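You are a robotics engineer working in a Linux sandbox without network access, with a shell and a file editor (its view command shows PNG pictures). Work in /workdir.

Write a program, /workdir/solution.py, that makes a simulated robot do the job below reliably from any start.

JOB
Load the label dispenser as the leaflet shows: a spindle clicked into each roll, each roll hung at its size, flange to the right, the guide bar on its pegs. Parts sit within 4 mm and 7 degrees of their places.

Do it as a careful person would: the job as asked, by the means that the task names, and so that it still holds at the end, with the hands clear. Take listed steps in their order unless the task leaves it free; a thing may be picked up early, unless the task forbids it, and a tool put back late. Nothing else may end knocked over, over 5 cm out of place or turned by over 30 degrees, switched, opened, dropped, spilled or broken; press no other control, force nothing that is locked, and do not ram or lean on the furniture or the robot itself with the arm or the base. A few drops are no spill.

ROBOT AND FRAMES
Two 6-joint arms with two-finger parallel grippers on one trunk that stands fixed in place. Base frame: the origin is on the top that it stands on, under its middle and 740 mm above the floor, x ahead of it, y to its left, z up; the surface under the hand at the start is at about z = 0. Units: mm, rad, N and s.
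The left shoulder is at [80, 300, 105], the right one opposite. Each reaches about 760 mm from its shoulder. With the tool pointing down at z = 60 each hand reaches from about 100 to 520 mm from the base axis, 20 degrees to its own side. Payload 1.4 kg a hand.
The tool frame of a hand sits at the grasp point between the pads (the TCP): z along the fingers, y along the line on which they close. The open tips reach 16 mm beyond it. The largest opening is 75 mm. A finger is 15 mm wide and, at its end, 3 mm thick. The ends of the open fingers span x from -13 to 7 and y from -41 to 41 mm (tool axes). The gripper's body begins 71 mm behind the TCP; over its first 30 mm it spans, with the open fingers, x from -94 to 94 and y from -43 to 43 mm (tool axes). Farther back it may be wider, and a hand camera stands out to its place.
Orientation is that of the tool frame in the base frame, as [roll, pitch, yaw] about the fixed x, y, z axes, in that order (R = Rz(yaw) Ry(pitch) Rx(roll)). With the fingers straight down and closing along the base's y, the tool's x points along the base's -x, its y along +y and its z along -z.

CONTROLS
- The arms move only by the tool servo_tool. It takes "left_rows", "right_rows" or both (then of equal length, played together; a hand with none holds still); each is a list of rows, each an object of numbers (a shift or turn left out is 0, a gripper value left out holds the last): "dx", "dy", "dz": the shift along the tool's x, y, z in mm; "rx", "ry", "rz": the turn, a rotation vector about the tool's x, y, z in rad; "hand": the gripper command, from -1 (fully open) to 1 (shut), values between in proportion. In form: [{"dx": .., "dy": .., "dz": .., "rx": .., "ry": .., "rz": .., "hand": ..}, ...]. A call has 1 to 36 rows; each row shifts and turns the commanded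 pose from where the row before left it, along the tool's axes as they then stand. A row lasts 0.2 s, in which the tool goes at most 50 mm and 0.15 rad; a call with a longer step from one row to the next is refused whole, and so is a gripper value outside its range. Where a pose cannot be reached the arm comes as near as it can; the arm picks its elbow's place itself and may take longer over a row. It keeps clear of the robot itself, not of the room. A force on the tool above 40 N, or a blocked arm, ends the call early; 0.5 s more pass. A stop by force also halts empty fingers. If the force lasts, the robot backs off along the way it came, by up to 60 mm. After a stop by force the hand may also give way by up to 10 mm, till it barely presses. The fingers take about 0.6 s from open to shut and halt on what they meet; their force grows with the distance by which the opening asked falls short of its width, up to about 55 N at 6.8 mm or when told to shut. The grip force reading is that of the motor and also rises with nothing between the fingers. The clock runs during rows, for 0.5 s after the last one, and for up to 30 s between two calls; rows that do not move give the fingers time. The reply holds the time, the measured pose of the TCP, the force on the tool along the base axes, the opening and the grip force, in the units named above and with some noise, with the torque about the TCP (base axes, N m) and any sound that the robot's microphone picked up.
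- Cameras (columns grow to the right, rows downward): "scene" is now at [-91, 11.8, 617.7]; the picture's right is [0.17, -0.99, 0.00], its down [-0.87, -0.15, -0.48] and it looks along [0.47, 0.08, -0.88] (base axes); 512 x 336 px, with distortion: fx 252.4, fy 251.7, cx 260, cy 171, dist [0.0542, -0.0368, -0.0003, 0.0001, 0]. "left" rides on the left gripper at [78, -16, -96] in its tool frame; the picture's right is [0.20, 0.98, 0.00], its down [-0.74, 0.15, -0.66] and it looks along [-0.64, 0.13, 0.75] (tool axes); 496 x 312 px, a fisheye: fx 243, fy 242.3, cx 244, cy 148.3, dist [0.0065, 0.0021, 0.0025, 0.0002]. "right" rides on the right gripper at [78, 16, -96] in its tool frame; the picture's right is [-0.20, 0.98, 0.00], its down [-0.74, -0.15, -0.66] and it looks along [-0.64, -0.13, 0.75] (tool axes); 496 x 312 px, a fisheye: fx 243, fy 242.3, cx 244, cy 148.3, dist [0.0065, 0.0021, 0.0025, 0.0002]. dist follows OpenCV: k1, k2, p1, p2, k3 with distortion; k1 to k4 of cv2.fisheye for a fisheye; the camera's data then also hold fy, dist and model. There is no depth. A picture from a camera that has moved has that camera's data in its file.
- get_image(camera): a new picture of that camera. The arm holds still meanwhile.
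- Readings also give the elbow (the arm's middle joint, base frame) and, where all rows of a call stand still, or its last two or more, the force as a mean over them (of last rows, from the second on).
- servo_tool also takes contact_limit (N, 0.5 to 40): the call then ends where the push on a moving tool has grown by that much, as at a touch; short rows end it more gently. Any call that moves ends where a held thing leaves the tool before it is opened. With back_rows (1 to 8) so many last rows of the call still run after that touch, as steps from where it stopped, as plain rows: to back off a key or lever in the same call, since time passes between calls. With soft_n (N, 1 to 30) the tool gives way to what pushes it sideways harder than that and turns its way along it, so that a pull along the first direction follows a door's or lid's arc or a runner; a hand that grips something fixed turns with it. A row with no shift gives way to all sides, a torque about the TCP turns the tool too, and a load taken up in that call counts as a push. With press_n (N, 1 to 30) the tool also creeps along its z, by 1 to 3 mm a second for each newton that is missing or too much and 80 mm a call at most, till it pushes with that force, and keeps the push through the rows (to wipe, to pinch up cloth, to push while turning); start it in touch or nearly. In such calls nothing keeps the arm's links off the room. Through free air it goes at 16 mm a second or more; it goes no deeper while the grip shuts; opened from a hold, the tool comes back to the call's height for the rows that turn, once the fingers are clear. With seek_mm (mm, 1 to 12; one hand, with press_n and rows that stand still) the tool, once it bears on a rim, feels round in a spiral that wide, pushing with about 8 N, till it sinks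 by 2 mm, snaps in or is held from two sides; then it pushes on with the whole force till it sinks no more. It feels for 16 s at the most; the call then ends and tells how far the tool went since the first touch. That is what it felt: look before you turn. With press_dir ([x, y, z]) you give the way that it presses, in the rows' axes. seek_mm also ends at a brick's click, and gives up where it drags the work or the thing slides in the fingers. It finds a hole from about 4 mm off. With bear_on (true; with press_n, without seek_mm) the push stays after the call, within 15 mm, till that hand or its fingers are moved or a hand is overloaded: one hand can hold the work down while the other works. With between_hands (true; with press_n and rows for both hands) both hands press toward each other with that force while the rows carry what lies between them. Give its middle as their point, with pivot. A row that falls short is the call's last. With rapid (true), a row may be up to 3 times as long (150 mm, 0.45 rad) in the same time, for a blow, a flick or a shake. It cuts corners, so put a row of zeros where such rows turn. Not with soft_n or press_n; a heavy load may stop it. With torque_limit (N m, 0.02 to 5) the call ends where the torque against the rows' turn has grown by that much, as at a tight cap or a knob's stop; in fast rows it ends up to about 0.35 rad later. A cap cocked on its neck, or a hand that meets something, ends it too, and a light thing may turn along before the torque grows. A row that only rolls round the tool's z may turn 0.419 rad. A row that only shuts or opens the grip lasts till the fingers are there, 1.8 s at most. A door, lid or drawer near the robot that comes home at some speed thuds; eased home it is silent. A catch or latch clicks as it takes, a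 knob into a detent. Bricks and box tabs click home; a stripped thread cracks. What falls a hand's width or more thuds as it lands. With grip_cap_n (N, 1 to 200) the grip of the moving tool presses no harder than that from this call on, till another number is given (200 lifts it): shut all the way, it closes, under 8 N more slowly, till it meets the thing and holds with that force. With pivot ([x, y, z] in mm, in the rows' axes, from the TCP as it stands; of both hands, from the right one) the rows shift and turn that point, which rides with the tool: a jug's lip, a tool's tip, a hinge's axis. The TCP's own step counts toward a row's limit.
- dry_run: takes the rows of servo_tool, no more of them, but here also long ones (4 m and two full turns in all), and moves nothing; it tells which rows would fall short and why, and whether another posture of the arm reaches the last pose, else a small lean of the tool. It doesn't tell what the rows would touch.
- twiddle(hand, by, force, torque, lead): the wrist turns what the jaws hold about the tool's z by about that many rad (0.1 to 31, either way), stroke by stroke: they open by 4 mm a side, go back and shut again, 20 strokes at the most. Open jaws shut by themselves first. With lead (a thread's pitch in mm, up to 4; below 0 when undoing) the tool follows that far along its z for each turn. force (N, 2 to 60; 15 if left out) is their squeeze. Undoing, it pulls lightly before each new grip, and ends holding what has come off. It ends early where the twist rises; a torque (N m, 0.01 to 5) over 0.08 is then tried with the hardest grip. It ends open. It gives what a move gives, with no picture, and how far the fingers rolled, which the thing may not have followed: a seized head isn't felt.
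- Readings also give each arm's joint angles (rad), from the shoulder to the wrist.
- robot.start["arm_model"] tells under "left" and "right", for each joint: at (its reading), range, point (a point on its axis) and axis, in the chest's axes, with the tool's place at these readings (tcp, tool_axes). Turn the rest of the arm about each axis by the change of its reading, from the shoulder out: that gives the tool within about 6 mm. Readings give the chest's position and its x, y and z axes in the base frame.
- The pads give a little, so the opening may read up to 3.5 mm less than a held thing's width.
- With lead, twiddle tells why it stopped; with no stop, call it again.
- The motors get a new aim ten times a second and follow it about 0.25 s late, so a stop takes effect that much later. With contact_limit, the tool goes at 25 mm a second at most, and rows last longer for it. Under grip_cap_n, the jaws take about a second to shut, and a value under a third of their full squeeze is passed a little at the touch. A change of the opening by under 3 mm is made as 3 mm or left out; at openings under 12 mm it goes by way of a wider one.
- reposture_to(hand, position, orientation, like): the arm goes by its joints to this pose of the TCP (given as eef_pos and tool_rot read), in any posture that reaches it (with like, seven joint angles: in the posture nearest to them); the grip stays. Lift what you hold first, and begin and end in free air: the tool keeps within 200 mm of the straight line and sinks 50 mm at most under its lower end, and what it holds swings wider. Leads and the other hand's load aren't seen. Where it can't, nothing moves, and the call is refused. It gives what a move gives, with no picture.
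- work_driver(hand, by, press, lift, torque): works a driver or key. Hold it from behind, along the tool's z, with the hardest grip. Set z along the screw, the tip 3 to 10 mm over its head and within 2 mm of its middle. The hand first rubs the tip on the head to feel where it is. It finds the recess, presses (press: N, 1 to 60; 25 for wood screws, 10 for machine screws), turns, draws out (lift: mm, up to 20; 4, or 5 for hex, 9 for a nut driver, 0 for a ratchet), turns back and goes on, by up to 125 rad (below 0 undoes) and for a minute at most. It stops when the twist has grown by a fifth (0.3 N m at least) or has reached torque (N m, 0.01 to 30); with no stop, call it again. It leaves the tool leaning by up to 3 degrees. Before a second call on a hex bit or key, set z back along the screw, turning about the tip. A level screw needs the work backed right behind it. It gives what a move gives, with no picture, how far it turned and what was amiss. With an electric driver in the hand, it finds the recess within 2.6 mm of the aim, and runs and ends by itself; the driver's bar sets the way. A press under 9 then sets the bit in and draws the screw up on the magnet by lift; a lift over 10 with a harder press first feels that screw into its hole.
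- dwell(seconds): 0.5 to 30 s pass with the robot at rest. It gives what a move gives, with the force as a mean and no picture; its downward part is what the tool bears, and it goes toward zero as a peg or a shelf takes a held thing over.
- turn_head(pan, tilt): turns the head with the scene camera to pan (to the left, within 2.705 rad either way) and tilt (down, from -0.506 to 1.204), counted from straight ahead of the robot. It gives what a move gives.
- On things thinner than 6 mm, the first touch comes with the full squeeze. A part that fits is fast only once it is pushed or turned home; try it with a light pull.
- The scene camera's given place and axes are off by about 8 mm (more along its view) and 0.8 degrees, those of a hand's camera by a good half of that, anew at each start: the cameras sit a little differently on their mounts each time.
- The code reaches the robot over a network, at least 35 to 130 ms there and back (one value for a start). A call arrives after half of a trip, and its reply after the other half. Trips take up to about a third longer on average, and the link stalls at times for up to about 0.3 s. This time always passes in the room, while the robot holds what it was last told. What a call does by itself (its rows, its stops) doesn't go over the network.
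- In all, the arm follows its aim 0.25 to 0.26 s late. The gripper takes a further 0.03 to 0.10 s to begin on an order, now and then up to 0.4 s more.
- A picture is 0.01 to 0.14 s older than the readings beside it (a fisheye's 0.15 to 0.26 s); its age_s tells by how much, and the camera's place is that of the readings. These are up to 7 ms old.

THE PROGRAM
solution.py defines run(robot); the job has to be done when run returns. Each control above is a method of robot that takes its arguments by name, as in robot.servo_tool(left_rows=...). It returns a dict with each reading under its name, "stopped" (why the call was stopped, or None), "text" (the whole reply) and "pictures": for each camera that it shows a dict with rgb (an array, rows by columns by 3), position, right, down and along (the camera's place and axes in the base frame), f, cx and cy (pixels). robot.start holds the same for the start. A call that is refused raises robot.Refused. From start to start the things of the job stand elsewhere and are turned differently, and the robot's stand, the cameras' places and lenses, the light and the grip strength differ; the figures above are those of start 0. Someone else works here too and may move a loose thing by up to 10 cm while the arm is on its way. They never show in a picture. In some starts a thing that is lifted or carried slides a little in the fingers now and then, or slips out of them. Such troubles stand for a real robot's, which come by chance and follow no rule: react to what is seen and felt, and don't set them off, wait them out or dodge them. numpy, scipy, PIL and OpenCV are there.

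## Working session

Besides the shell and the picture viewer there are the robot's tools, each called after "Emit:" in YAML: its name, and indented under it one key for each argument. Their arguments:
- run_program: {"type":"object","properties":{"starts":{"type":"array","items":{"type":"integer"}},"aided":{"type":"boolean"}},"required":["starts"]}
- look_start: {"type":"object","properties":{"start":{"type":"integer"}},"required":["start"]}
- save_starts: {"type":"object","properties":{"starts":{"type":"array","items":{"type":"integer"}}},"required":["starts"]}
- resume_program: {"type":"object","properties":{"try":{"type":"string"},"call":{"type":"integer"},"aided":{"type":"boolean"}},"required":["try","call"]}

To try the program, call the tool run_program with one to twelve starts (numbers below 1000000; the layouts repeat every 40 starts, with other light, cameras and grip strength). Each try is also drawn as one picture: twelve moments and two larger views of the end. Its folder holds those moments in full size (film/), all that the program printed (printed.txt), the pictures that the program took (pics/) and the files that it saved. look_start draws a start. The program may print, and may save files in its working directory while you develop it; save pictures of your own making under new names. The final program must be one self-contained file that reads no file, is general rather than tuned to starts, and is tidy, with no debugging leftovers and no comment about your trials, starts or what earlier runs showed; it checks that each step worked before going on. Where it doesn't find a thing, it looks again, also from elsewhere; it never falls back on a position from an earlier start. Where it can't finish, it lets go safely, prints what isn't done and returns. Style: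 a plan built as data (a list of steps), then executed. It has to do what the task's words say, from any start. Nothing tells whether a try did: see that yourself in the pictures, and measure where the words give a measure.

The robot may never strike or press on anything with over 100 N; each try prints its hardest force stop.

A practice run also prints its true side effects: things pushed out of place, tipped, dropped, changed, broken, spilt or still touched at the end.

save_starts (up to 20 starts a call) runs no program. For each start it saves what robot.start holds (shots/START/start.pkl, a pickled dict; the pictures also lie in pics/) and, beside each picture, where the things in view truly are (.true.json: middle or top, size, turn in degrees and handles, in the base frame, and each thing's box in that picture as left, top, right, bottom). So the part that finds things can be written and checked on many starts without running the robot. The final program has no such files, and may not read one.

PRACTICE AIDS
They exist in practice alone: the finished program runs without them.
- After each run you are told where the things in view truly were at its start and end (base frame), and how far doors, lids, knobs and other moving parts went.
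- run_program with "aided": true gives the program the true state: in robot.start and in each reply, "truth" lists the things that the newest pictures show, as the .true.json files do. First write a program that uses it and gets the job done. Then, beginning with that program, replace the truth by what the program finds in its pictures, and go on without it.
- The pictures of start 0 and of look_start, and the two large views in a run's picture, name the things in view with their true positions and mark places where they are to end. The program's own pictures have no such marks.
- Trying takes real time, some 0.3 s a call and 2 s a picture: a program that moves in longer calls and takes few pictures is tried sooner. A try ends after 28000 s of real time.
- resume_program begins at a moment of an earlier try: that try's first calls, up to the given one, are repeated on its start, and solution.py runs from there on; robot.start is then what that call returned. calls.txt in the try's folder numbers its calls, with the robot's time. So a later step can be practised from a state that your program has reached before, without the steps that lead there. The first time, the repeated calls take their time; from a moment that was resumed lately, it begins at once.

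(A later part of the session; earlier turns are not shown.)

```bash
cd /workdir && wc -l src/*.py && cat src/d_arm.py src/e_motion.py
```

```text
   203 src/a_geom.py
   217 src/b_vision.py
   103 src/c_things.py
   100 src/d_arm.py
   223 src/e_motion.py
   129 src/f_find.py
   380 src/g_cell.py
   118 src/h_calib.py
   184 src/i_grips.py
   260 src/j_skills.py
   245 src/k_steps.py
  2162 total
# ---------------------------------------------------------------- an arm: joints and body

LIMITS = np.array([[-2.58, 3.01], [-1.535, 2.059], [0.5, 3.054], [-1.535, 1.535], [0.035, 3.106], [-2.059, 2.059]])
UPPER_ARM, FOREARM, WRIST, TOOL = 264.0, (245.0, 60.0), 74.0, (166.3, 44.0)
BASES = {"left": np.array([60.0, 300.0, 105.0]), "right": np.array([60.0, -300.0, 105.0])}
MIRROR = {"left": -1, "right": 1}
TOOL_ON_ROLL = shift(TOOL[0], 0, -TOOL[1]) @ turn(np.pi / 2 * EY)
PLATES = {side: box((18, 102), (base[1] - 104, base[1] + 104), (0, 8)) for side, base in BASES.items()}
OPEN = 75.0


def links(side, q):
    """The frames of base, upper arm, forearm, wrist and tool."""
    s = MIRROR[side]
    base = pose(None, BASES[side]) @ turn(s * q[0] * EZ)
    upper = base @ shift(20) @ turn(q[1] * EY)
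    fore = upper @ shift(0, 0, UPPER_ARM) @ turn((q[2] - np.pi / 2) * EY)
    wrist = fore @ shift(FOREARM[0], 0, FOREARM[1]) @ turn(q[3] * EY) @ shift(WRIST)
    tool = wrist @ turn(s * (np.pi / 2 - q[4]) * EZ) @ turn(s * q[5] * EX) @ TOOL_ON_ROLL
    return np.array([base, upper, fore, wrist, tool])


def joints(side, T):
    """The joint angles for a tool pose, or for many at once; nan where it is too far."""
    s, R = MIRROR[side], T[..., :3, :3]
    w = T[..., :3, 3] - TOOL[1] * R[..., 0] - TOOL[0] * R[..., 2] - BASES[side]
    yaw = np.arctan2(w[..., 1], w[..., 0])
    c, n = np.cos(yaw)[..., None], np.sin(yaw)[..., None]
    ahead, across = c * R[..., 0, :] + n * R[..., 1, :], c * R[..., 1, :] - n * R[..., 0, :]
    pitch = np.arctan2(-R[..., 2, 2], ahead[..., 2])
    u, v = np.hypot(w[..., 0], w[..., 1]) - 20 - WRIST * np.cos(pitch), w[..., 2] + WRIST * np.sin(pitch)
    a, b, d = UPPER_ARM, np.hypot(*FOREARM), np.hypot(u, v)
    with np.errstate(invalid="ignore"):
        shoulder = np.arctan2(u, v) - np.arccos((a * a + d * d - b * b) / (2 * a * d))
        elbow = np.pi - np.arccos((a * a + b * b - d * d) / (2 * a * b)) + np.arctan2(FOREARM[1], FOREARM[0])
    wrist = (pitch - shoulder - elbow + 1.5 * np.pi) % (2 * np.pi) - np.pi
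    return np.stack([s * yaw, shoulder, elbow, wrist, np.pi / 2 - s * np.arcsin(np.clip(across[..., 2], -1, 1)),
                     s * np.arctan2(across[..., 0], across[..., 1])], -1)


class Limb:
    """A solid that moves with one of an arm's frames, with points on its skin and the room that it needs."""

    def __init__(self, link, solid, step, room):
        self.link, self.solid, self.room, self.points = link, solid, room, solid.skin(step)
        self.centre = (solid.corners.min(0) + solid.corners.max(0)) / 2
        self.radius = np.linalg.norm(solid.corners - self.centre, axis=1).max()


def finger(side):
    """One finger's three pieces, with its pad at y = 0. A section: z, the far edge's x, pad's set-back, back."""
    sections = (16, -5, 0, 3), (-8, -22, 0, 8), (-35, -47, 1, 20), (-50, -80, 2, 28), (-71, -80, 2, 31)
    return [Limb(4, Solid([(x, side * y, z) for z, far, *ys in part for x in (far, 7) for y in ys]), step, room)
            for part, step, room in ((sections[:2], 2.5, 0), (sections[1:3], 4, 1), (sections[2:], 7, 3))]


FINGERS = {side: finger(side) for side in (-1, 1)}
HANDS = {side: [Limb(4, box((-94, 8), (-43, 43), (-102, -60)), 9, 4),
                Limb(4, box((8, 66), (-20, 20), (-112, -92)), 9, 4),
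                Limb(4, box((62, 96), (16 * s - 16, 16 * s + 16), (-114, -80)), 7, 4),
                Limb(4, Drum(30, -195, 30, -102, x=-44), 14, 5)] for side, s in MIRROR.items()}
ARM = [Limb(0, Drum(52, -105, 52, 35), 30, 8), Limb(1, box((-36, 36), (-46, 46), (25, 300)), 25, 8),
       Limb(2, box((-35, 60), (-46, 46), (-35, 92)), 25, 8), Limb(2, box((40, 275), (-36, 36), (28, 92)), 22, 8),
       Limb(3, box((-74, 32), (-34, 34), (-30, 78)), 16, 6)]


def hand_limbs(side, T, width, load=()):
    """The limbs of a hand at the tool pose T, each with its frame; load holds limbs with frames in the tool's."""
    return ([(limb, T) for limb in HANDS[side]] + [(limb, T @ at) for limb, at in load]
            + [(limb, T @ shift(0, s * width / 2)) for s in (-1, 1) for limb in FINGERS[s]])


def solids_of(limbs):
    return [limb.solid.moved(T) for limb, T in limbs]


class Room:
    """Solids that limbs have to keep clear of."""

    def __init__(self, solids):
        self.solids = list(solids)
        self.planes = np.vstack([s.planes for s in self.solids])
        self.starts = np.cumsum([0] + [len(s.planes) for s in self.solids[:-1]])

    def clearance(self, limbs, most=20.0, least=0.0):
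        """The narrowest gap, up to most; the search ends once it is under least."""
        centres = np.array([T[:3, :3] @ limb.centre + T[:3, 3] for limb, T in limbs])
        bounds = np.maximum.reduceat(centres @ self.planes[:, :3].T + self.planes[:, 3], self.starts, axis=1)
        bounds -= np.array([limb.radius + limb.room for limb, _ in limbs])[:, None]
        near, placed = np.argwhere(bounds < most), {}
        for i, j in near[np.argsort(bounds[tuple(near.T)])]:
            if bounds[i, j] >= most or most < least:
                break
            limb, T = limbs[i]
            if i not in placed:
                placed[i] = apply(T, limb.points)
            most = min(most, self.solids[j].distance(placed[i]).min() - limb.room)
        return most


# ---------------------------------------------------------------- moving an arm

HOME = np.array([0, -0.55, 1.75, 0.1, np.pi / 2, 0])
FRICTION = np.array([0.27, 0.55, 0.6, 0.5, 0.42, 0.42]) * DEG     # how far a joint trails its aim
EFFORT = np.array([1, 1, 1, 0.6, 0.5, 0.4])                    # how much each joint's way counts
CHANCE = np.random.default_rng(0)
ROW_KEYS = ("dx", "dy", "dz", "rx", "ry", "rz")


class Grip:
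    """A way to hold a thing: its pose in the tool's frame, its width there, and how much this way is disliked."""

    def __init__(self, T, width, cost=0.0):
        self.T, self.width, self.cost = T, width, cost
        self.anchor = T                         # where the thing is expected between the fingers
        self.opening, self.release = min(OPEN, width + 16), width + 7


class Arm:
    """One arm: what it reads, what it was told, how it errs and what it holds."""

    def __init__(self, robot, side):
        self.robot, self.side = robot, side
        self.read(robot.start)
        self.first, self.aim, self.friction, self.sag = self.q, self.q, FRICTION, np.zeros(6)
        self.offsets, self.footing = np.zeros(6), np.eye(4)     # how the joints and the base differ from the readings
        self.mount = inv(self.T) @ camera_pose(robot.start["pictures"][side])
        self.load = self.grip = None            # the thing held, and how
        self.fumbles, self.balks = 0, []        # troubles since it was grasped; tool poses that the robot refuses
        self.trail, self.heard = [], ""         # postures passed; the robot's words on the last move

    def read(self, reply):
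        R = Rotation.from_euler("xyz", reply[self.side + "_tool_rot"]).as_matrix()
        self.q = joints(self.side, pose(R, reply[self.side + "_eef_pos"]))
        self.width = reply[self.side + "_width"]
        self.force = np.array(reply[self.side + "_force"])  # trace(
        self.readings = [list(reply[f"{self.side}_{name}"]) for name in ("eef_pos", "tool_rot", "joint angles")]

    def frames(self, q):
        return self.footing @ links(self.side, q + self.offsets)

    @property
    def T(self):
        return self.frames(self.q)[4]

    def solve(self, T):
        return joints(self.side, inv(self.footing) @ T) - self.offsets

    def leeway(self, q):
        """How far the joint nearest to its limit is from it."""
        low, high = LIMITS[:, 0] - np.minimum(self.offsets, 0), LIMITS[:, 1] - np.maximum(self.offsets, 0)
        return np.nan_to_num(np.minimum(q - low, high - q).min(-1), nan=-1.0)

    def burden(self):
        return carried(self.load.shape, self.grip.T) if self.load else ()

    def solids(self, q=None, width=None):
        frames = self.frames(self.q if q is None else q)
        return solids_of(hand_limbs(self.side, frames[4], self.width if width is None else width)
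                         + [(limb, frames[limb.link]) for limb in ARM])

    def clearance(self, q, room, width, load=(), most=20.0, least=0.0, slack=0.0):
        """The narrowest gap between this arm at q and the room or the robot, which is taken as slimmer by slack."""
        frames = self.frames(q)
        limbs = hand_limbs(self.side, frames[4], width, load) + [(limb, frames[limb.link]) for limb in ARM[1:]]
        return self.crowding(frames, width, load, room.clearance(limbs, most, least) - slack, least - slack) + slack

    def crowding(self, frames, width, load=(), most=20.0, least=0.0):
        """The narrowest gap between the hand and the bases and upper arms, with the other arm at home."""
        for side, base in BASES.items():
            if most >= least and norm((frames[4][:3, 3] - base)[:2]) < 270:
                near = frames if side == self.side else links(side, HOME)
                room = Room([PLATES[side], *solids_of([(limb, near[limb.link]) for limb in ARM[:2]])])
                most = room.clearance(hand_limbs(self.side, frames[4], width, load), most, least)
        return most

    def rows(self, aim, pace):
        """Rows from the present aim straight through joint space, pace mm each, eased at both ends."""
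        A, B = links(self.side, self.aim)[4], links(self.side, aim)[4]
        length = max(apart(A, B), 330 * norm(turn_of(inv(A) @ B)), 480 * np.abs(aim - self.aim).max())
        for n in itertools.count(int(length / pace) + 1):
            speeds = np.minimum(np.minimum(np.arange(1, n + 1), np.arange(n, 0, -1)), 2)
            poses = [A] + [links(self.side, self.aim + (aim - self.aim) * f)[4] for f in speeds.cumsum() / speeds.sum()]
            steps = np.array([gap(inv(P) @ Q, np.eye(4)) for P, Q in zip(poses, poses[1:])])
            if (np.linalg.norm(steps.reshape(-1, 2, 3), axis=2) < (pace, 0.145)).all():
                self.aim = aim
                return [dict(zip(ROW_KEYS, step)) for step in steps.tolist()]

    def course(self, postures, pace):
        """Rows through these postures, each aimed at so far beyond as the joints will trail."""
        rows, lag = [], self.aim - self.q - self.sag
        for q, step in zip(postures, np.diff([self.q, *postures], axis=0)):
            way, most = np.sign(step), self.friction + (0.8 * DEG if np.abs(step).max() < 0.1 else 0)
            lag = np.where(np.abs(step) > 0.05 * DEG, way * np.clip(way * lag, 0.8 * self.friction, most), lag)
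            rows += self.rows(q + lag + self.sag, pace)
        return rows

    def send(self, rows, **options):
        """Plays the rows; gives why they were stopped, if they were."""
        self.heard = ""
        for first in range(0, len(rows), 36):
            reply = self.robot.servo_tool(**{self.side + "_rows": rows[first:first + 36]}, **options)
            self.read(reply)
            self.heard += reply["text"]
            if reply["stopped"]:
                self.aim = self.q
                return reply["stopped"]

    def move(self, postures, pace=45.0):
        """Through these postures; learns how far the joints trail."""
        step = np.diff([self.q, *postures], axis=0)[-1]
        stopped = self.send(self.course(postures, pace) + [{}])
        if stopped:
            raise Trouble(f"the {self.side} arm was stopped: {stopped}")
        if "out of reach" in self.heard:
            return self.reset_aim()
        surprise = np.clip(self.aim - self.q - self.sag - np.sign(step) * self.friction, -0.4 * DEG, 0.4 * DEG)
        surprise *= np.abs(step) > 2 * DEG
        self.sag, self.friction = self.sag + 0.15 * surprise, self.friction + 0.06 * np.sign(step) * surprise

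    def balks_at(self, T):
        """Asks the robot, which keeps off its own body, whether it would stop short of T or of lifting from there."""
        poses = np.array([T @ shift(0, 0, -26), T @ shift(0, 0, 1), shift(0, 0, 20) @ T])
        rows = copy.copy(self).course(self.solve(poses), 45)
        balks = "would meet" in self.robot.dry_run(**{self.side + "_rows": rows[:36]})["text"]
        self.balks += [T] * balks
        trace(*(['  balks'] if balks else ['cone']))
        return balks

    def straight(self, T):
        """Postures along the straight line from here to the tool pose T."""
        step = gap(T, self.T)
        n = int(max(norm(step[:3]) / 35, norm(step[3:]) / 0.2)) + 1
        postures = [self.solve(nudge(self.T, step * (k + 1) / n)) for k in range(n)]
        if self.leeway(np.array(postures)).min() < -0.02:
            raise Trouble(f"the {self.side} arm does not reach")
        return postures

    def glide(self, T, within=None, pace=14.0):
        """Straight to T; corrects until the readings are within so many mm across, and thrice that in height."""
        misses = []
        for tries in range(14):
            self.move(self.straight(T), pace)
            misses.append(gap(T, self.T))
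            if within is None or norm(misses[-1] * (1, 1, 1 / 3, 40, 40, 40)) < within * max(1, tries / 3):
                trace(*(['      glide', np.array(misses)[:, :3].round(1).tolist()] if tries > 4 else ['cone']))
                return
            if tries > 2 and min(norm(miss[:3]) for miss in misses) > 4.5:
                break
        trace('      glide', np.array(misses)[:, :3].round(1).tolist())
        if apart(T, self.T) > 4.5:
            self.balks.append(T)
            raise Trouble(f"the {self.side} hand is held back")

    def open_to(self, width):
        rows = [{"hand": float(np.clip(1 - 2 * width / OPEN, -1, 1))}, {}]
        for _ in range(3):
            if abs(self.width - width) < 2 or not self.send(rows):
                break

    def press(self, force):
        """Pushes straight down for a moment, then eases off; tells whether a click was heard."""
        down = (-self.T[2, :3]).tolist()
        self.send([{}] * 10, press_n=force, press_dir=down)
        clicked = "snap" in self.heard or "click" in self.heard
        self.send([{}] * 8, press_n=1, press_dir=down)
        self.aim = self.q
        return clicked

    def reset_aim(self):
        """After a press or a stop the motors' aim is not known: in free air, sets it to where the arm stands."""
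        aim, (position, orientation, like) = self.q, self.readings
        self.read(self.robot.reposture_to(hand=self.side, position=position, orientation=orientation, like=like))
        self.aim = aim

    def holds(self, grip):
        return grip.width - 5 < self.width < grip.width + 3


@lru_cache(maxsize=None)
def limbs_of(shape):
    return [Limb(4, solid, 4, 0) for solid in shape.solids]


def carried(shape, grip):
    return [(limb, grip) for limb in limbs_of(shape)]


def route(arm, goal, room, margin):
    """Postures from here to the goal that keep the margin, or near both ends as much as these do; or None."""
    width, load, ends = max(arm.width, 0), arm.burden(), (arm.q, goal)
    gaps = [arm.clearance(q, room, width, load, margin, -99) - 1.5 for q in ends]

    def free(a, b):
        n = int(np.abs(a - b).max() / 0.03) + 2
        for f in sorted(range(1, n + 1), key=lambda k: -(k & -k)):
            q = a + (b - a) * f / n
            need = min(margin, *(g + 70 * np.abs(q - end).max() for g, end in zip(gaps, ends)))
            if arm.clearance(q, room, width, load, need + 0.1, need) < need:
                return False
        return True

    if free(*ends):
        return [goal]
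    vias = [arm.solve(shift(0, 0, up) @ arm.frames(q)[4] @ shift(0, 0, -back))
            for q in (*ends, (arm.q + goal) / 2) for up in (0, 40, 90, 160) for back in (0, 50)]
    vias += [CHANCE.dirichlet((0.5, 0.5, 0.5)) @ np.array([*ends, HOME]) + CHANCE.normal(0, 0.3, 6) for _ in range(120)]

    def length(postures):
        return np.linalg.norm(np.diff(postures, axis=0) * EFFORT, axis=1).sum()

    vias = [q for q in [*vias, *arm.trail[-4:], HOME] if arm.leeway(q) > 0.03]
    vias.sort(key=lambda q: length([arm.q, q, goal]))
    trees = [[arm.q]], [[goal]]         # free paths from either end
    for via, breadth in [(via, breadth) for breadth in (0, 4) for via in vias]:
        paths = [tree[:1] + sorted(tree[1:], key=lambda path: length([path[-1], via]))[:breadth] for tree in trees]
        paths = [next((path + [via] for path in near if free(path[-1], via)), None) for near in paths]
        if all(paths):
            return paths[0][1:] + paths[1][-2::-1]
        for tree, path in zip(trees, paths):
            tree += [path] * bool(path)
```

```bash
cd /workdir && cat src/j_skills.py src/k_steps.py
```

```text
# ---------------------------------------------------------------- taking, passing and putting

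PECKS = np.array([(0, 0), (1, 0), (-1, 0), (0.5, 0.87), (-0.5, -0.87), (-0.5, 0.87), (0.5, -0.87),
                  (1.5, 0.87), (-1.5, -0.87), (-1.5, 0.87), (1.5, -0.87), (2, 0), (-2, 0), (0, 1.73), (0, -1.73)])


class Goal:
    """A pose on a base. The thing enters it from so far above, and may drop the last few mm into it."""

    def __init__(self, base, local, entry, drop=0.0):
        self.base, self.local, self.entry, self.drop = base, shift(0, 0, drop) @ local, entry - drop, drop

    def pose(self):
        return self.base.T @ self.local


def hover(cell, arm, T):
    """Brings the tool to T, with the other arm out of the way."""
    cell.park(cell.other(arm))
    if differs(arm.T, T, 8, 4):
        cell.go(arm, arm.solve(T))


def back_off(arm):
    arm.glide(arm.T @ shift(0, 0, -BACK), pace=22)


def grasp(arm, thing, grip, T):
    """From behind T along the fingers to T; shuts them there."""
    arm.glide(T @ shift(0, 0, -26), 1.5, 20)
    arm.glide(T @ shift(0, 0, -10))
    arm.glide(T, 1.1)
    arm.send([{"hand": 1}, {}])
    trace("  shut", arm.side, arm.width)
    if not arm.holds(grip):
        arm.open_to(grip.opening)
        back_off(arm)
        raise thing.lost("is not between the fingers")
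    arm.load, arm.grip, arm.fumbles = thing, copy.copy(grip), 0


def let_go(cell, arm):
    """Opens the fingers and draws them back; what clings to one of them is stripped off against what it was set on."""
    thing, T, arm.load = arm.load, arm.T, None
    arm.open_to(arm.grip.release)
    for push in (4, 6, 9):
        arm.glide(T @ shift(0, 0, -20))
        if not cell.clings(arm, thing, T @ arm.grip.T):
            break
        arm.glide(T, 1.1)
        arm.glide(shift(0, 0, -push) @ T, pace=4)
    arm.glide(T @ shift(0, 0, -BACK), pace=22)


def take(cell, thing, way):
    """Grasps a resting thing in this way (a stance); tells whether it lay as planned for."""
    arm, planned = way.arm, thing.T
    arm.open_to(way.grip.opening)
    hover(cell, arm, way.T @ shift(0, 0, -BACK))
    cell.watch(arm, thing)
    T = thing.T @ inv(planned) @ way.T
    if differs(thing.T, planned, 5, 9) or arm.balks_at(T):
        return False
    grasp(arm, thing, way.grip, T)
    return True


def lift(cell, arm):
    arm.glide(shift(0, 0, 20) @ arm.T, pace=8)
    arm.glide(shift(0, 0, LIFT - 20) @ arm.T, pace=20)
    cell.measure(cell.look(arm.side), arm)


def pass_on(cell, thing, meeting):
    giver, taker = meeting.giver, cell.other(meeting.giver)
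    cell.park(taker)
    cell.go(giver, meeting.posture)
    taker.open_to(meeting.taken.opening)
    planned, held = giver.T @ meeting.between, giver.grip.T
    cell.go(taker, taker.solve(planned @ shift(0, 0, -BACK)))
    cell.measure(cell.look(giver.side), giver)
    if differs(giver.grip.T, held, 7, 8):
        return
    view, start = cell.unhidden(cell.look(taker.side), thing), giver.T @ giver.grip.T
    seen = max((pin_down(view, thing.shape, T, spread(3, 1.5), False, HELD)
                for T in (start, match(view, thing.shape, start, 10, False)[2])), key=lambda s: s.score)
    T = aligned(thing.shape, seen.T, planned @ meeting.taken.T) @ inv(meeting.taken.T)
    trace("  pass", seen.score, gap(seen.T, start) * [1, 1, 1, 57, 57, 57], gap(T, planned) * [1, 1, 1, 57, 57, 57])
    if seen.score < 0.48 or differs(T, planned, 15, 12):
        raise Trouble(f"the {thing.name} is not held out as planned")
    grasp(taker, thing, meeting.taken, T)
    giver.load = None
    giver.open_to(giver.grip.release)
    back_off(giver)
    cell.measure(cell.look(taker.side), taker)
    cell.park(giver)


def lower(arm, T):
    """Down to T in short steps; gives the height that is left where the thing meets something first."""
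    left, stalls = arm.T[2, 3] - T[2, 3], 0
    while left > 1.3 and stalls < 2:
        arm.glide(shift(0, 0, max(left - 8, -0.5)) @ T, pace=6)
        before, left = left, arm.T[2, 3] - T[2, 3]
        stalls = stalls + 1 if before - left < 0.25 * min(before, 8) else 0
        trace("   lower", gap(arm.T, T)[:3], arm.force)
    return left


def feel_in(arm, T, asides, lift=4.0):
    """Down to T; while the thing bears on a rim, lifts it and tries a little aside. Gives the height left and where."""
    left = 0.0
    for aside in asides:
        if left:
            arm.glide(pose(None, aside + (left + lift) * EZ) @ T, 0.7, 6)
        left = lower(arm, pose(None, aside) @ T)
        trace("   peck", aside, left)
        if left < 3:
            break
    return left, aside


def drop_in(arm, T):
    """Lifts so little between tries that a spindle stays in its roll and takes it along to the block's hole."""
    return feel_in(arm, T, 3.5 * PECKS[[0, *range(7)]] @ np.eye(2, 3), 1.0)[0]


def slot_in(arm, T):
    """Lowers a roll between its walls, then with its plain face close by one, so that the flange passes the other."""
    axis, above = (T @ arm.grip.T)[:3, 2], None
    for height, asides in ((33, (1, 3, -1)), (20, (-1.7, 0.5, -3)), (0, (0,))):
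        if above:
            arm.glide(pose(None, above * EZ + asides[0] * axis) @ T, pace=6)
        left, above = feel_in(arm, shift(0, 0, height) @ T, np.outer(asides, axis))[0], height
        if left > 3:
            break
    return left + height


def thread(arm, T):
    """Puts the bar's hole between the fingers on its peg, then sweeps the far end over the other till it is caught."""
    end = np.sign(inv(arm.grip.T)[0, 3])
    hole = T @ arm.grip.T @ shift(end * PEG[0], 0, -6)

    def tipped(height, rise, swing=0.0):
        return shift(0, 0, height) @ hole @ turn(swing * DEG * EZ) @ turn(end * rise * DEG * EY) @ inv(hole) @ T

    arm.glide(tipped(23, 2), 0.7)
    left, aside = feel_in(arm, tipped(9, 2), 2.5 * PECKS @ hole[:3, :2].T)
    if left > 3:
        return left + 9
    hole, T, swings = pose(None, aside) @ hole, pose(None, aside) @ T, []
    for swing, rise in ((0, 0), (1.6, 0), (-1.6, 0), (1.6, 0), (-2.4, -2), (2.4, -2), (-2, -2), (2, -2)):
        arm.move([arm.solve(tipped(9, rise, swing))], pace=2)
        swings.append((swing, gap(arm.T, T)[5] / DEG))
        trace("   swept", swings[-1], gap(arm.T, T)[:3])
        if len(swings) > 2:
            told, done = np.abs(np.subtract(*swings[-2:]))
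            if told - done > 1.5:
                arm.glide(tipped(9, rise))
                return lower(arm, tipped(0, rise))
    return 18


def put(cell, thing, goal, ending):
    """Sets the held thing down at its goal, still in the grip; tells whether all stood as planned for."""
    arm, above = ending.arm, shift(0, 0, LIFT) @ ending.T
    hover(cell, arm, above)
    if cell.hides(cell.watch(arm, goal.base), goal.base):
        cell.peer(arm, goal.base.T[:3, 3], 190)
        cell.watch(arm, goal.base)
        hover(cell, arm, above)
    for looks in range(4):
        T = aligned(thing.shape, goal.pose(), arm.T @ arm.grip.T) @ inv(arm.grip.T)
        if differs(T, ending.T, 6, 5) or (not looks and arm.balks_at(T)):
            return False
        if goal.entry < 20 or looks == 3 or (looks and norm(gap(T, arm.T)[:2]) < 1.8):
            break
        arm.glide(shift(0, 0, goal.entry + 3) @ T, 1.2)
        cell.watch(arm, goal.base)
    arm.glide(shift(0, 0, goal.entry) @ T, 0.7)
    left = (thread if thing.shape is BAR else slot_in if thing.shape in LOADED.values() else drop_in)(arm, T)
    if left > 3:
        arm.glide(shift(0, 0, LIFT) @ T)
        raise Trouble(f"the {thing.name} stops {left:.0f} mm above its place")
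    thing.T, thing.near = shift(0, 0, -goal.drop) @ goal.pose(), True
    return True


def set_aside(cell, arm):
    """Lays what the hand holds on a free spot of the desk, as low as it goes."""
    thing, grip = arm.load, arm.grip
    hand = np.vstack([apply(T, limb.points) for limb, T in hand_limbs(arm.side, np.eye(4), grip.release)])
    resting_turns = [(spin @ turn(tilt * DEG * EY) @ twist @ inv(grip.T))[:3, :3] for spin in SPINS
                     for tilt, _ in RESTS[thing.shape] for twist in spins_of(thing.shape, 6)]
    turns = np.vstack([resting_turns, TURNS])
    turns = turns[turns[:, 2, 2] < -0.4]
    corners = apply(grip.T, thing.shape.corners)
    heights = np.maximum(2 - (turns[:, 2] @ corners.T).min(1), 5 - (turns[:, 2] @ hand.T).min(1))
    lowest = np.argsort(heights + turns[:, 2] @ grip.T[:3, 3])[:40]
    places = sorted(itertools.product(range(150, 460, 30), range(-450, 460, 30)),
                    key=lambda p: 0.3 * norm(p - arm.T[:2, 3]) + abs(norm(p - BASES[arm.side][:2]) - 300))
    room, others = cell.room(thing), Room([POST, *STAND, *cell.fences, *cell.solids(thing)])
    for margin, k, place in itertools.product((30, 10), lowest, places):
        T = pose(turns[k], (*place, heights[k]))
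        postures = arm.solve(np.array([T, shift(0, 0, LIFT) @ T, T @ shift(0, 0, -BACK)]))
        if (arm.leeway(postures).min() > 0.05
                and others.clearance([(limb, T @ at) for limb, at in arm.burden()], margin + 1, margin) > margin
                and all(arm.clearance(q, room, grip.release, (), 4, 3) > 3 for q in postures)):
            hover(cell, arm, shift(0, 0, LIFT) @ T)
            arm.glide(shift(0, 0, 25) @ T)
            lower(arm, T)
            thing.T, thing.near = arm.T @ grip.T, False
            return let_go(cell, arm)
    raise Trouble(f"there is no room to lay the {thing.name} down")


def empty_hands(cell, but=None):
    """Lays down all but one thing, and that too if its grip has brought troubles."""
    for arm in cell.arms.values():
        if arm.load and (arm.load is not but or arm.fumbles > 1):
            set_aside(cell, arm)


def clear_away(cell, thing):
    """Moves a thing that is in the way, or that lies badly for its goal, to a free spot."""
    empty_hands(cell)
    if not cell.confirm(thing):
        takes = ways_to_take(cell, thing)
        if not takes:
            thing.near = False
            raise thing.lost("seems to lie where no grip serves")
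        if take(cell, thing, takes[0]):
            lift(cell, takes[0].arm)
            set_aside(cell, takes[0].arm)


def advance(cell, thing, goal):
    """Does the next part of getting the thing to its goal: a look, a grasp, a pass or the setting down."""
    empty_hands(cell, thing)
    cell.subjects = thing, goal.base
    if cell.confirm(goal.base, thing):
        return
    step = Planner(cell, thing, goal).next_step()
    trace(thing.name, lambda: say(cell, thing, step))
    if step is None:
        clear_away(cell, thing)
    elif isinstance(step, Meeting):
        pass_on(cell, thing, step)
    elif not cell.holder(thing):
        if take(cell, thing, step):
            lift(cell, step.arm)
    elif put(cell, thing, goal, step):
        let_go(cell, step.arm)
        cell.tally()
        cell.subjects = (thing if thing in cell.things else goal.base,)
        with suppress(Trouble):
            cell.watch(step.arm, *cell.subjects)


# ---------------------------------------------------------------- the steps of the job

HOLES = [shift(x, 0, BLOCK_HEIGHT + ROLL_HALF) for x in (0, -HOLE_PITCH, HOLE_PITCH)]
IN_ROLL = shift(0, 0, SEATED)
SLOTS = {colour: shift((k - 1) * SLOT_PITCH - 1.5, 0, SLOT_HEIGHT) @ turn(np.pi / 2 * EY)
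         for k, colour in enumerate(SIZES)}


def press_stance(cell, T, *but):
    """How a hand best pushes straight down on the spindle of a roll that lies at T."""
    shape, room = TOPPED["white"], cell.room(*but)
    return best_of(stance(arm, shape, T, grip, grip.opening, room)
                   for arm in cell.arms.values() for grip in grips_of(shape))


def good_holes(cell):
    """The loading block's holes over which a spindle can be pressed home."""
    small = [thing for thing in cell.things if KINDS[thing.shape].allowed is LOOSE]
    return [hole for hole in HOLES if press_stance(cell, cell["loading block"].T @ hole, *small)]


def is_seated(cell, colour):
    block, roll = cell["loading block"], cell[f"{colour} roll"]
    leeway = 8 if any(arm.load for arm in cell.arms.values()) else 3.5
    return has_spindle(cell, colour) or (block.near and roll.near and any(
        rests_at(cell, roll, block.T @ hole, leeway, 6, 8) for hole in good_holes(cell)))


def seat(cell, colour):
    """Lays the roll over a hole of the loading block, which leaves room for the spindle's stub."""
    block, roll = cell["loading block"], cell[f"{colour} roll"]
    if cell.confirm(block, roll):
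        return
    holes = good_holes(cell)
    if not holes:
        raise Trouble("the loading block is out of reach")

    def nearest(hole):
        place = (block.T @ hole)[:2, 3]
        return min(((norm(thing.T[:2, 3] - place), thing) for thing in cell.lying(roll)
                    if KINDS[thing.shape].allowed is LOOSE), key=lambda pair: pair[0], default=(75, None))

    hole = max(holes, key=lambda hole: min(nearest(hole)[0], 75))
    room, neighbour = nearest(hole)
    if room > 60:
        advance(cell, roll, Goal(block, hole, 9))
    else:
        clear_away(cell, neighbour)


def has_spindle(cell, colour):
    return cell[f"{colour} roll"].shape is not ROLLS[colour]


def insert(cell, colour):
    """Stands a spindle in the roll, flange up."""
    roll = cell[f"{colour} roll"]
    spindles = [thing for thing in cell.things if thing.shape is SPINDLE]
    spindle = min(spindles, key=lambda s: (not cell.holder(s), s.T is None, s.failures, s not in cell.subjects,
                                           0 if s.T is None else apart(s.T, roll.T)))
    advance(cell, spindle, Goal(roll, IN_ROLL, 39, 3))


def is_clicked(cell, colour):
    return cell[f"{colour} roll"].shape is LOADED[colour]


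def click(cell, colour):
    """Presses the spindle home; where that cannot be done, takes it out again."""
    block, roll = cell["loading block"], cell[f"{colour} roll"]
    empty_hands(cell)
    cell.subjects = (roll,)
    if cell.confirm(block, roll):
        return
    step = press_stance(cell, roll.T, roll)
    if not step or not any(rests_at(cell, roll, block.T @ hole, 9, 7, 10) for hole in HOLES):
        return take_apart(cell, roll)
    if not take(cell, roll, step):
        return
    arm = step.arm
    if any(arm.press(force) for force in (18, 30, 30)):
        roll.shape = LOADED[colour]
    trace("  press", apply(inv(roll.T), arm.T[:3, 3]), arm.force)
    let_go(cell, arm)
    arm.reset_aim()
    if roll.shape is TOPPED[colour]:
        raise Trouble("the spindle does not click")


def take_apart(cell, roll):
    spindle = Thing("spindle", SPINDLE, roll.T @ IN_ROLL @ shift(0, 0, 1))
    roll.shape, spindle.near = ROLLS[roll.shape.colour], True
    cell.things.append(spindle)
    clear_away(cell, spindle)


def is_hung(cell, colour):
    """This low and this straight between its walls, a roll can only hang with both stubs in their notches."""
    roll, slot = cell[f"{colour} roll"], cell["dispenser"].T @ SLOTS[colour]
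    return roll.near and any(rests_at(cell, roll, shift(0, 0, -sag) @ slot, 6.5, 6, 14) for sag in (0, 6))


def hang(cell, colour):
    advance(cell, cell[f"{colour} roll"], Goal(cell["dispenser"], SLOTS[colour], 42))


def is_barred(cell, _):
    """Level, this low and in line with the pegs, the bar can only lie with them in its holes."""
    bar = cell["guide bar"]
    if not bar.near or cell.holder(bar):
        return False
    ends = apply(inv(cell["dispenser"].T @ ON_PEGS) @ bar.T, BAR_HOLES)
    return (np.abs(ends) < (PEG[0] + 15, 5, 7)).all()


def fit_bar(cell, _):
    advance(cell, cell["guide bar"], Goal(cell["dispenser"], ON_PEGS, 27))


def is_ready(cell, _):
    return cell.calibrated


def get_ready(cell, _):
    """Learns the room, and how arms and cameras err."""
    if not cell.fences:
        for arm in cell.arms.values():
            arm.move([HOME])
        cell.robot.turn_head(pan=HEAD[0], tilt=HEAD[1])
        cell.fences = fences(cell.look("scene"))
    calibrate(cell)
    cell.fences = []
    cell.fences, cell.calibrated = fences(cell.look("scene")), True
    cell.survey()


def is_checked(cell, _):
    return cell.checked


def rise_of_end(cell, seat):
    """How far the bar's end on this seat's x axis is above it: seen from the middle, it then reaches out farther."""
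    dispenser, tip = cell["dispenser"], apply(seat, (BAR_END, 0, BAR_HALF))

    def from_middle(camera):
        x, y, z = apply(inv(dispenser.T), camera[:3, 3]) - tip
        return -x * np.sign(tip[0]) > 0.4 * z and y < 0.3 * z

    view = cell.inspect(dispenser, (), tip, from_middle)
    seat = dispenser.T @ seat
    top = np.moveaxis(np.mgrid[90:150:0.5, -24:24, 0:1][..., 0], 0, -1) + BAR_HALF * EZ
    red = ndimage.uniform_filter1d(sample(view.like("red"), view.pixels(apply(seat, top))), 6).max(1) > 0
    reach, eye = top[red, 0, 0].max(initial=0), apply(inv(seat), view.T[:3, 3])
    trace("  end", reach, eye)
    if reach < BAR_END - 3:
        raise Trouble("an end of the guide bar is not to be seen")
    return (eye[2] - BAR_HALF) * (reach - BAR_END) / (reach - eye[0])


def gauge_bar(cell):
    """Notes it if an end of the bar rides on top of its peg, which a view of the other end does not show."""
    height = PEG_TOP - PEG[2]
    left, right = (height * (rise_of_end(cell, ON_PEGS @ turn(a * EZ)) > height / 2) for a in (np.pi, 0))
    if left or right:
        tipped = shift(0, 0, (left + right) / 2) @ turn((left - right) / (2 * PEG[0]) * EY)
        cell["guide bar"].T = cell["dispenser"].T @ ON_PEGS @ tipped


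def check(cell, _):
    """Sees from close by that all is still in place, and takes the hands clear."""
    cell.survey()
    dispenser, parts = cell["dispenser"], [thing for thing in cell.things if thing.shape in (BAR, *LOADED.values())]
    cell.subjects = (dispenser,)
    cell.inspect(dispenser, parts)
    for part in parts:
        cell.subjects = (part,)
        cell.confirm(part)
    if is_barred(cell, None):
        cell.subjects = (dispenser,)
        gauge_bar(cell)
    for arm in cell.arms.values():
        cell.park(arm)
    cell.checked = True


Step = namedtuple("Step", "text is_done do colour")
PLAN = [Step("look around", is_ready, get_ready, None),
        *(step for colour, size in SIZES.items() for step in (
            Step(f"lay roll {size} on the loading block", is_seated, seat, colour),
            Step(f"stand a spindle in roll {size}", has_spindle, insert, colour),
            Step(f"click the spindle into roll {size}", is_clicked, click, colour),
            Step(f"hang roll {size} at its size", is_hung, hang, colour))),
        Step("put the guide bar on its pegs", is_barred, fit_bar, None),
        Step("check the work, with the hands clear", is_checked, check, None)]
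MOST_TURNS, MOST_TROUBLES = 150, 14


def recover(cell):
    """After a trouble: notes what the hands still hold, draws them back and looks afresh."""
    cell.rest()
    for thing in cell.subjects:
        thing.failures, thing.near = thing.failures + 1, False
    for arm in cell.arms.values():
        arm.fumbles += 1
        if arm.load and not arm.holds(arm.grip):
            arm.load.T, arm.load.near, arm.load = None, False, None
        with suppress(Trouble, cell.robot.Refused):
            if arm.load and arm.T[2, 3] < 100:
                arm.glide(shift(0, 0, LIFT) @ arm.T)
            elif not arm.load and (arm.T[2, 3] < 100 or apart(arm.T, cell.other(arm).T) < 70):
                back_off(arm)
            arm.reset_aim()
    if cell.calibrated:
        cell.survey()


def execute(cell):
    """Always works on the first step of the plan that is not, or no longer, done; gives the steps left."""
    troubles = 0
    for _ in range(MOST_TURNS):
        step = next((step for step in PLAN if not step.is_done(cell, step.colour)), None)
        if step is None or troubles > MOST_TROUBLES:
            break
        trace(lambda: mark(cell, step))
        try:
            cell.checked = False
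            step.do(cell, step.colour)
        except (Trouble, cell.robot.Refused) as trouble:
            print(f"{step.text}: {trouble}")
            trace("TROUBLE", trouble)
            troubles += 1
            with suppress(Trouble, cell.robot.Refused):
                recover(cell)
    return [step for step in PLAN if not (cell.calibrated and step.is_done(cell, step.colour))]


def run(robot):
    cell = Cell(robot)
    left = execute(cell)
    with suppress(Trouble, robot.Refused):
        empty_hands(cell)
    for arm in cell.arms.values():
        with suppress(Trouble, robot.Refused):
            cell.park(arm)
    print("Not done: " + "; ".join(step.text for step in left) if left else "The dispenser is loaded.")
```

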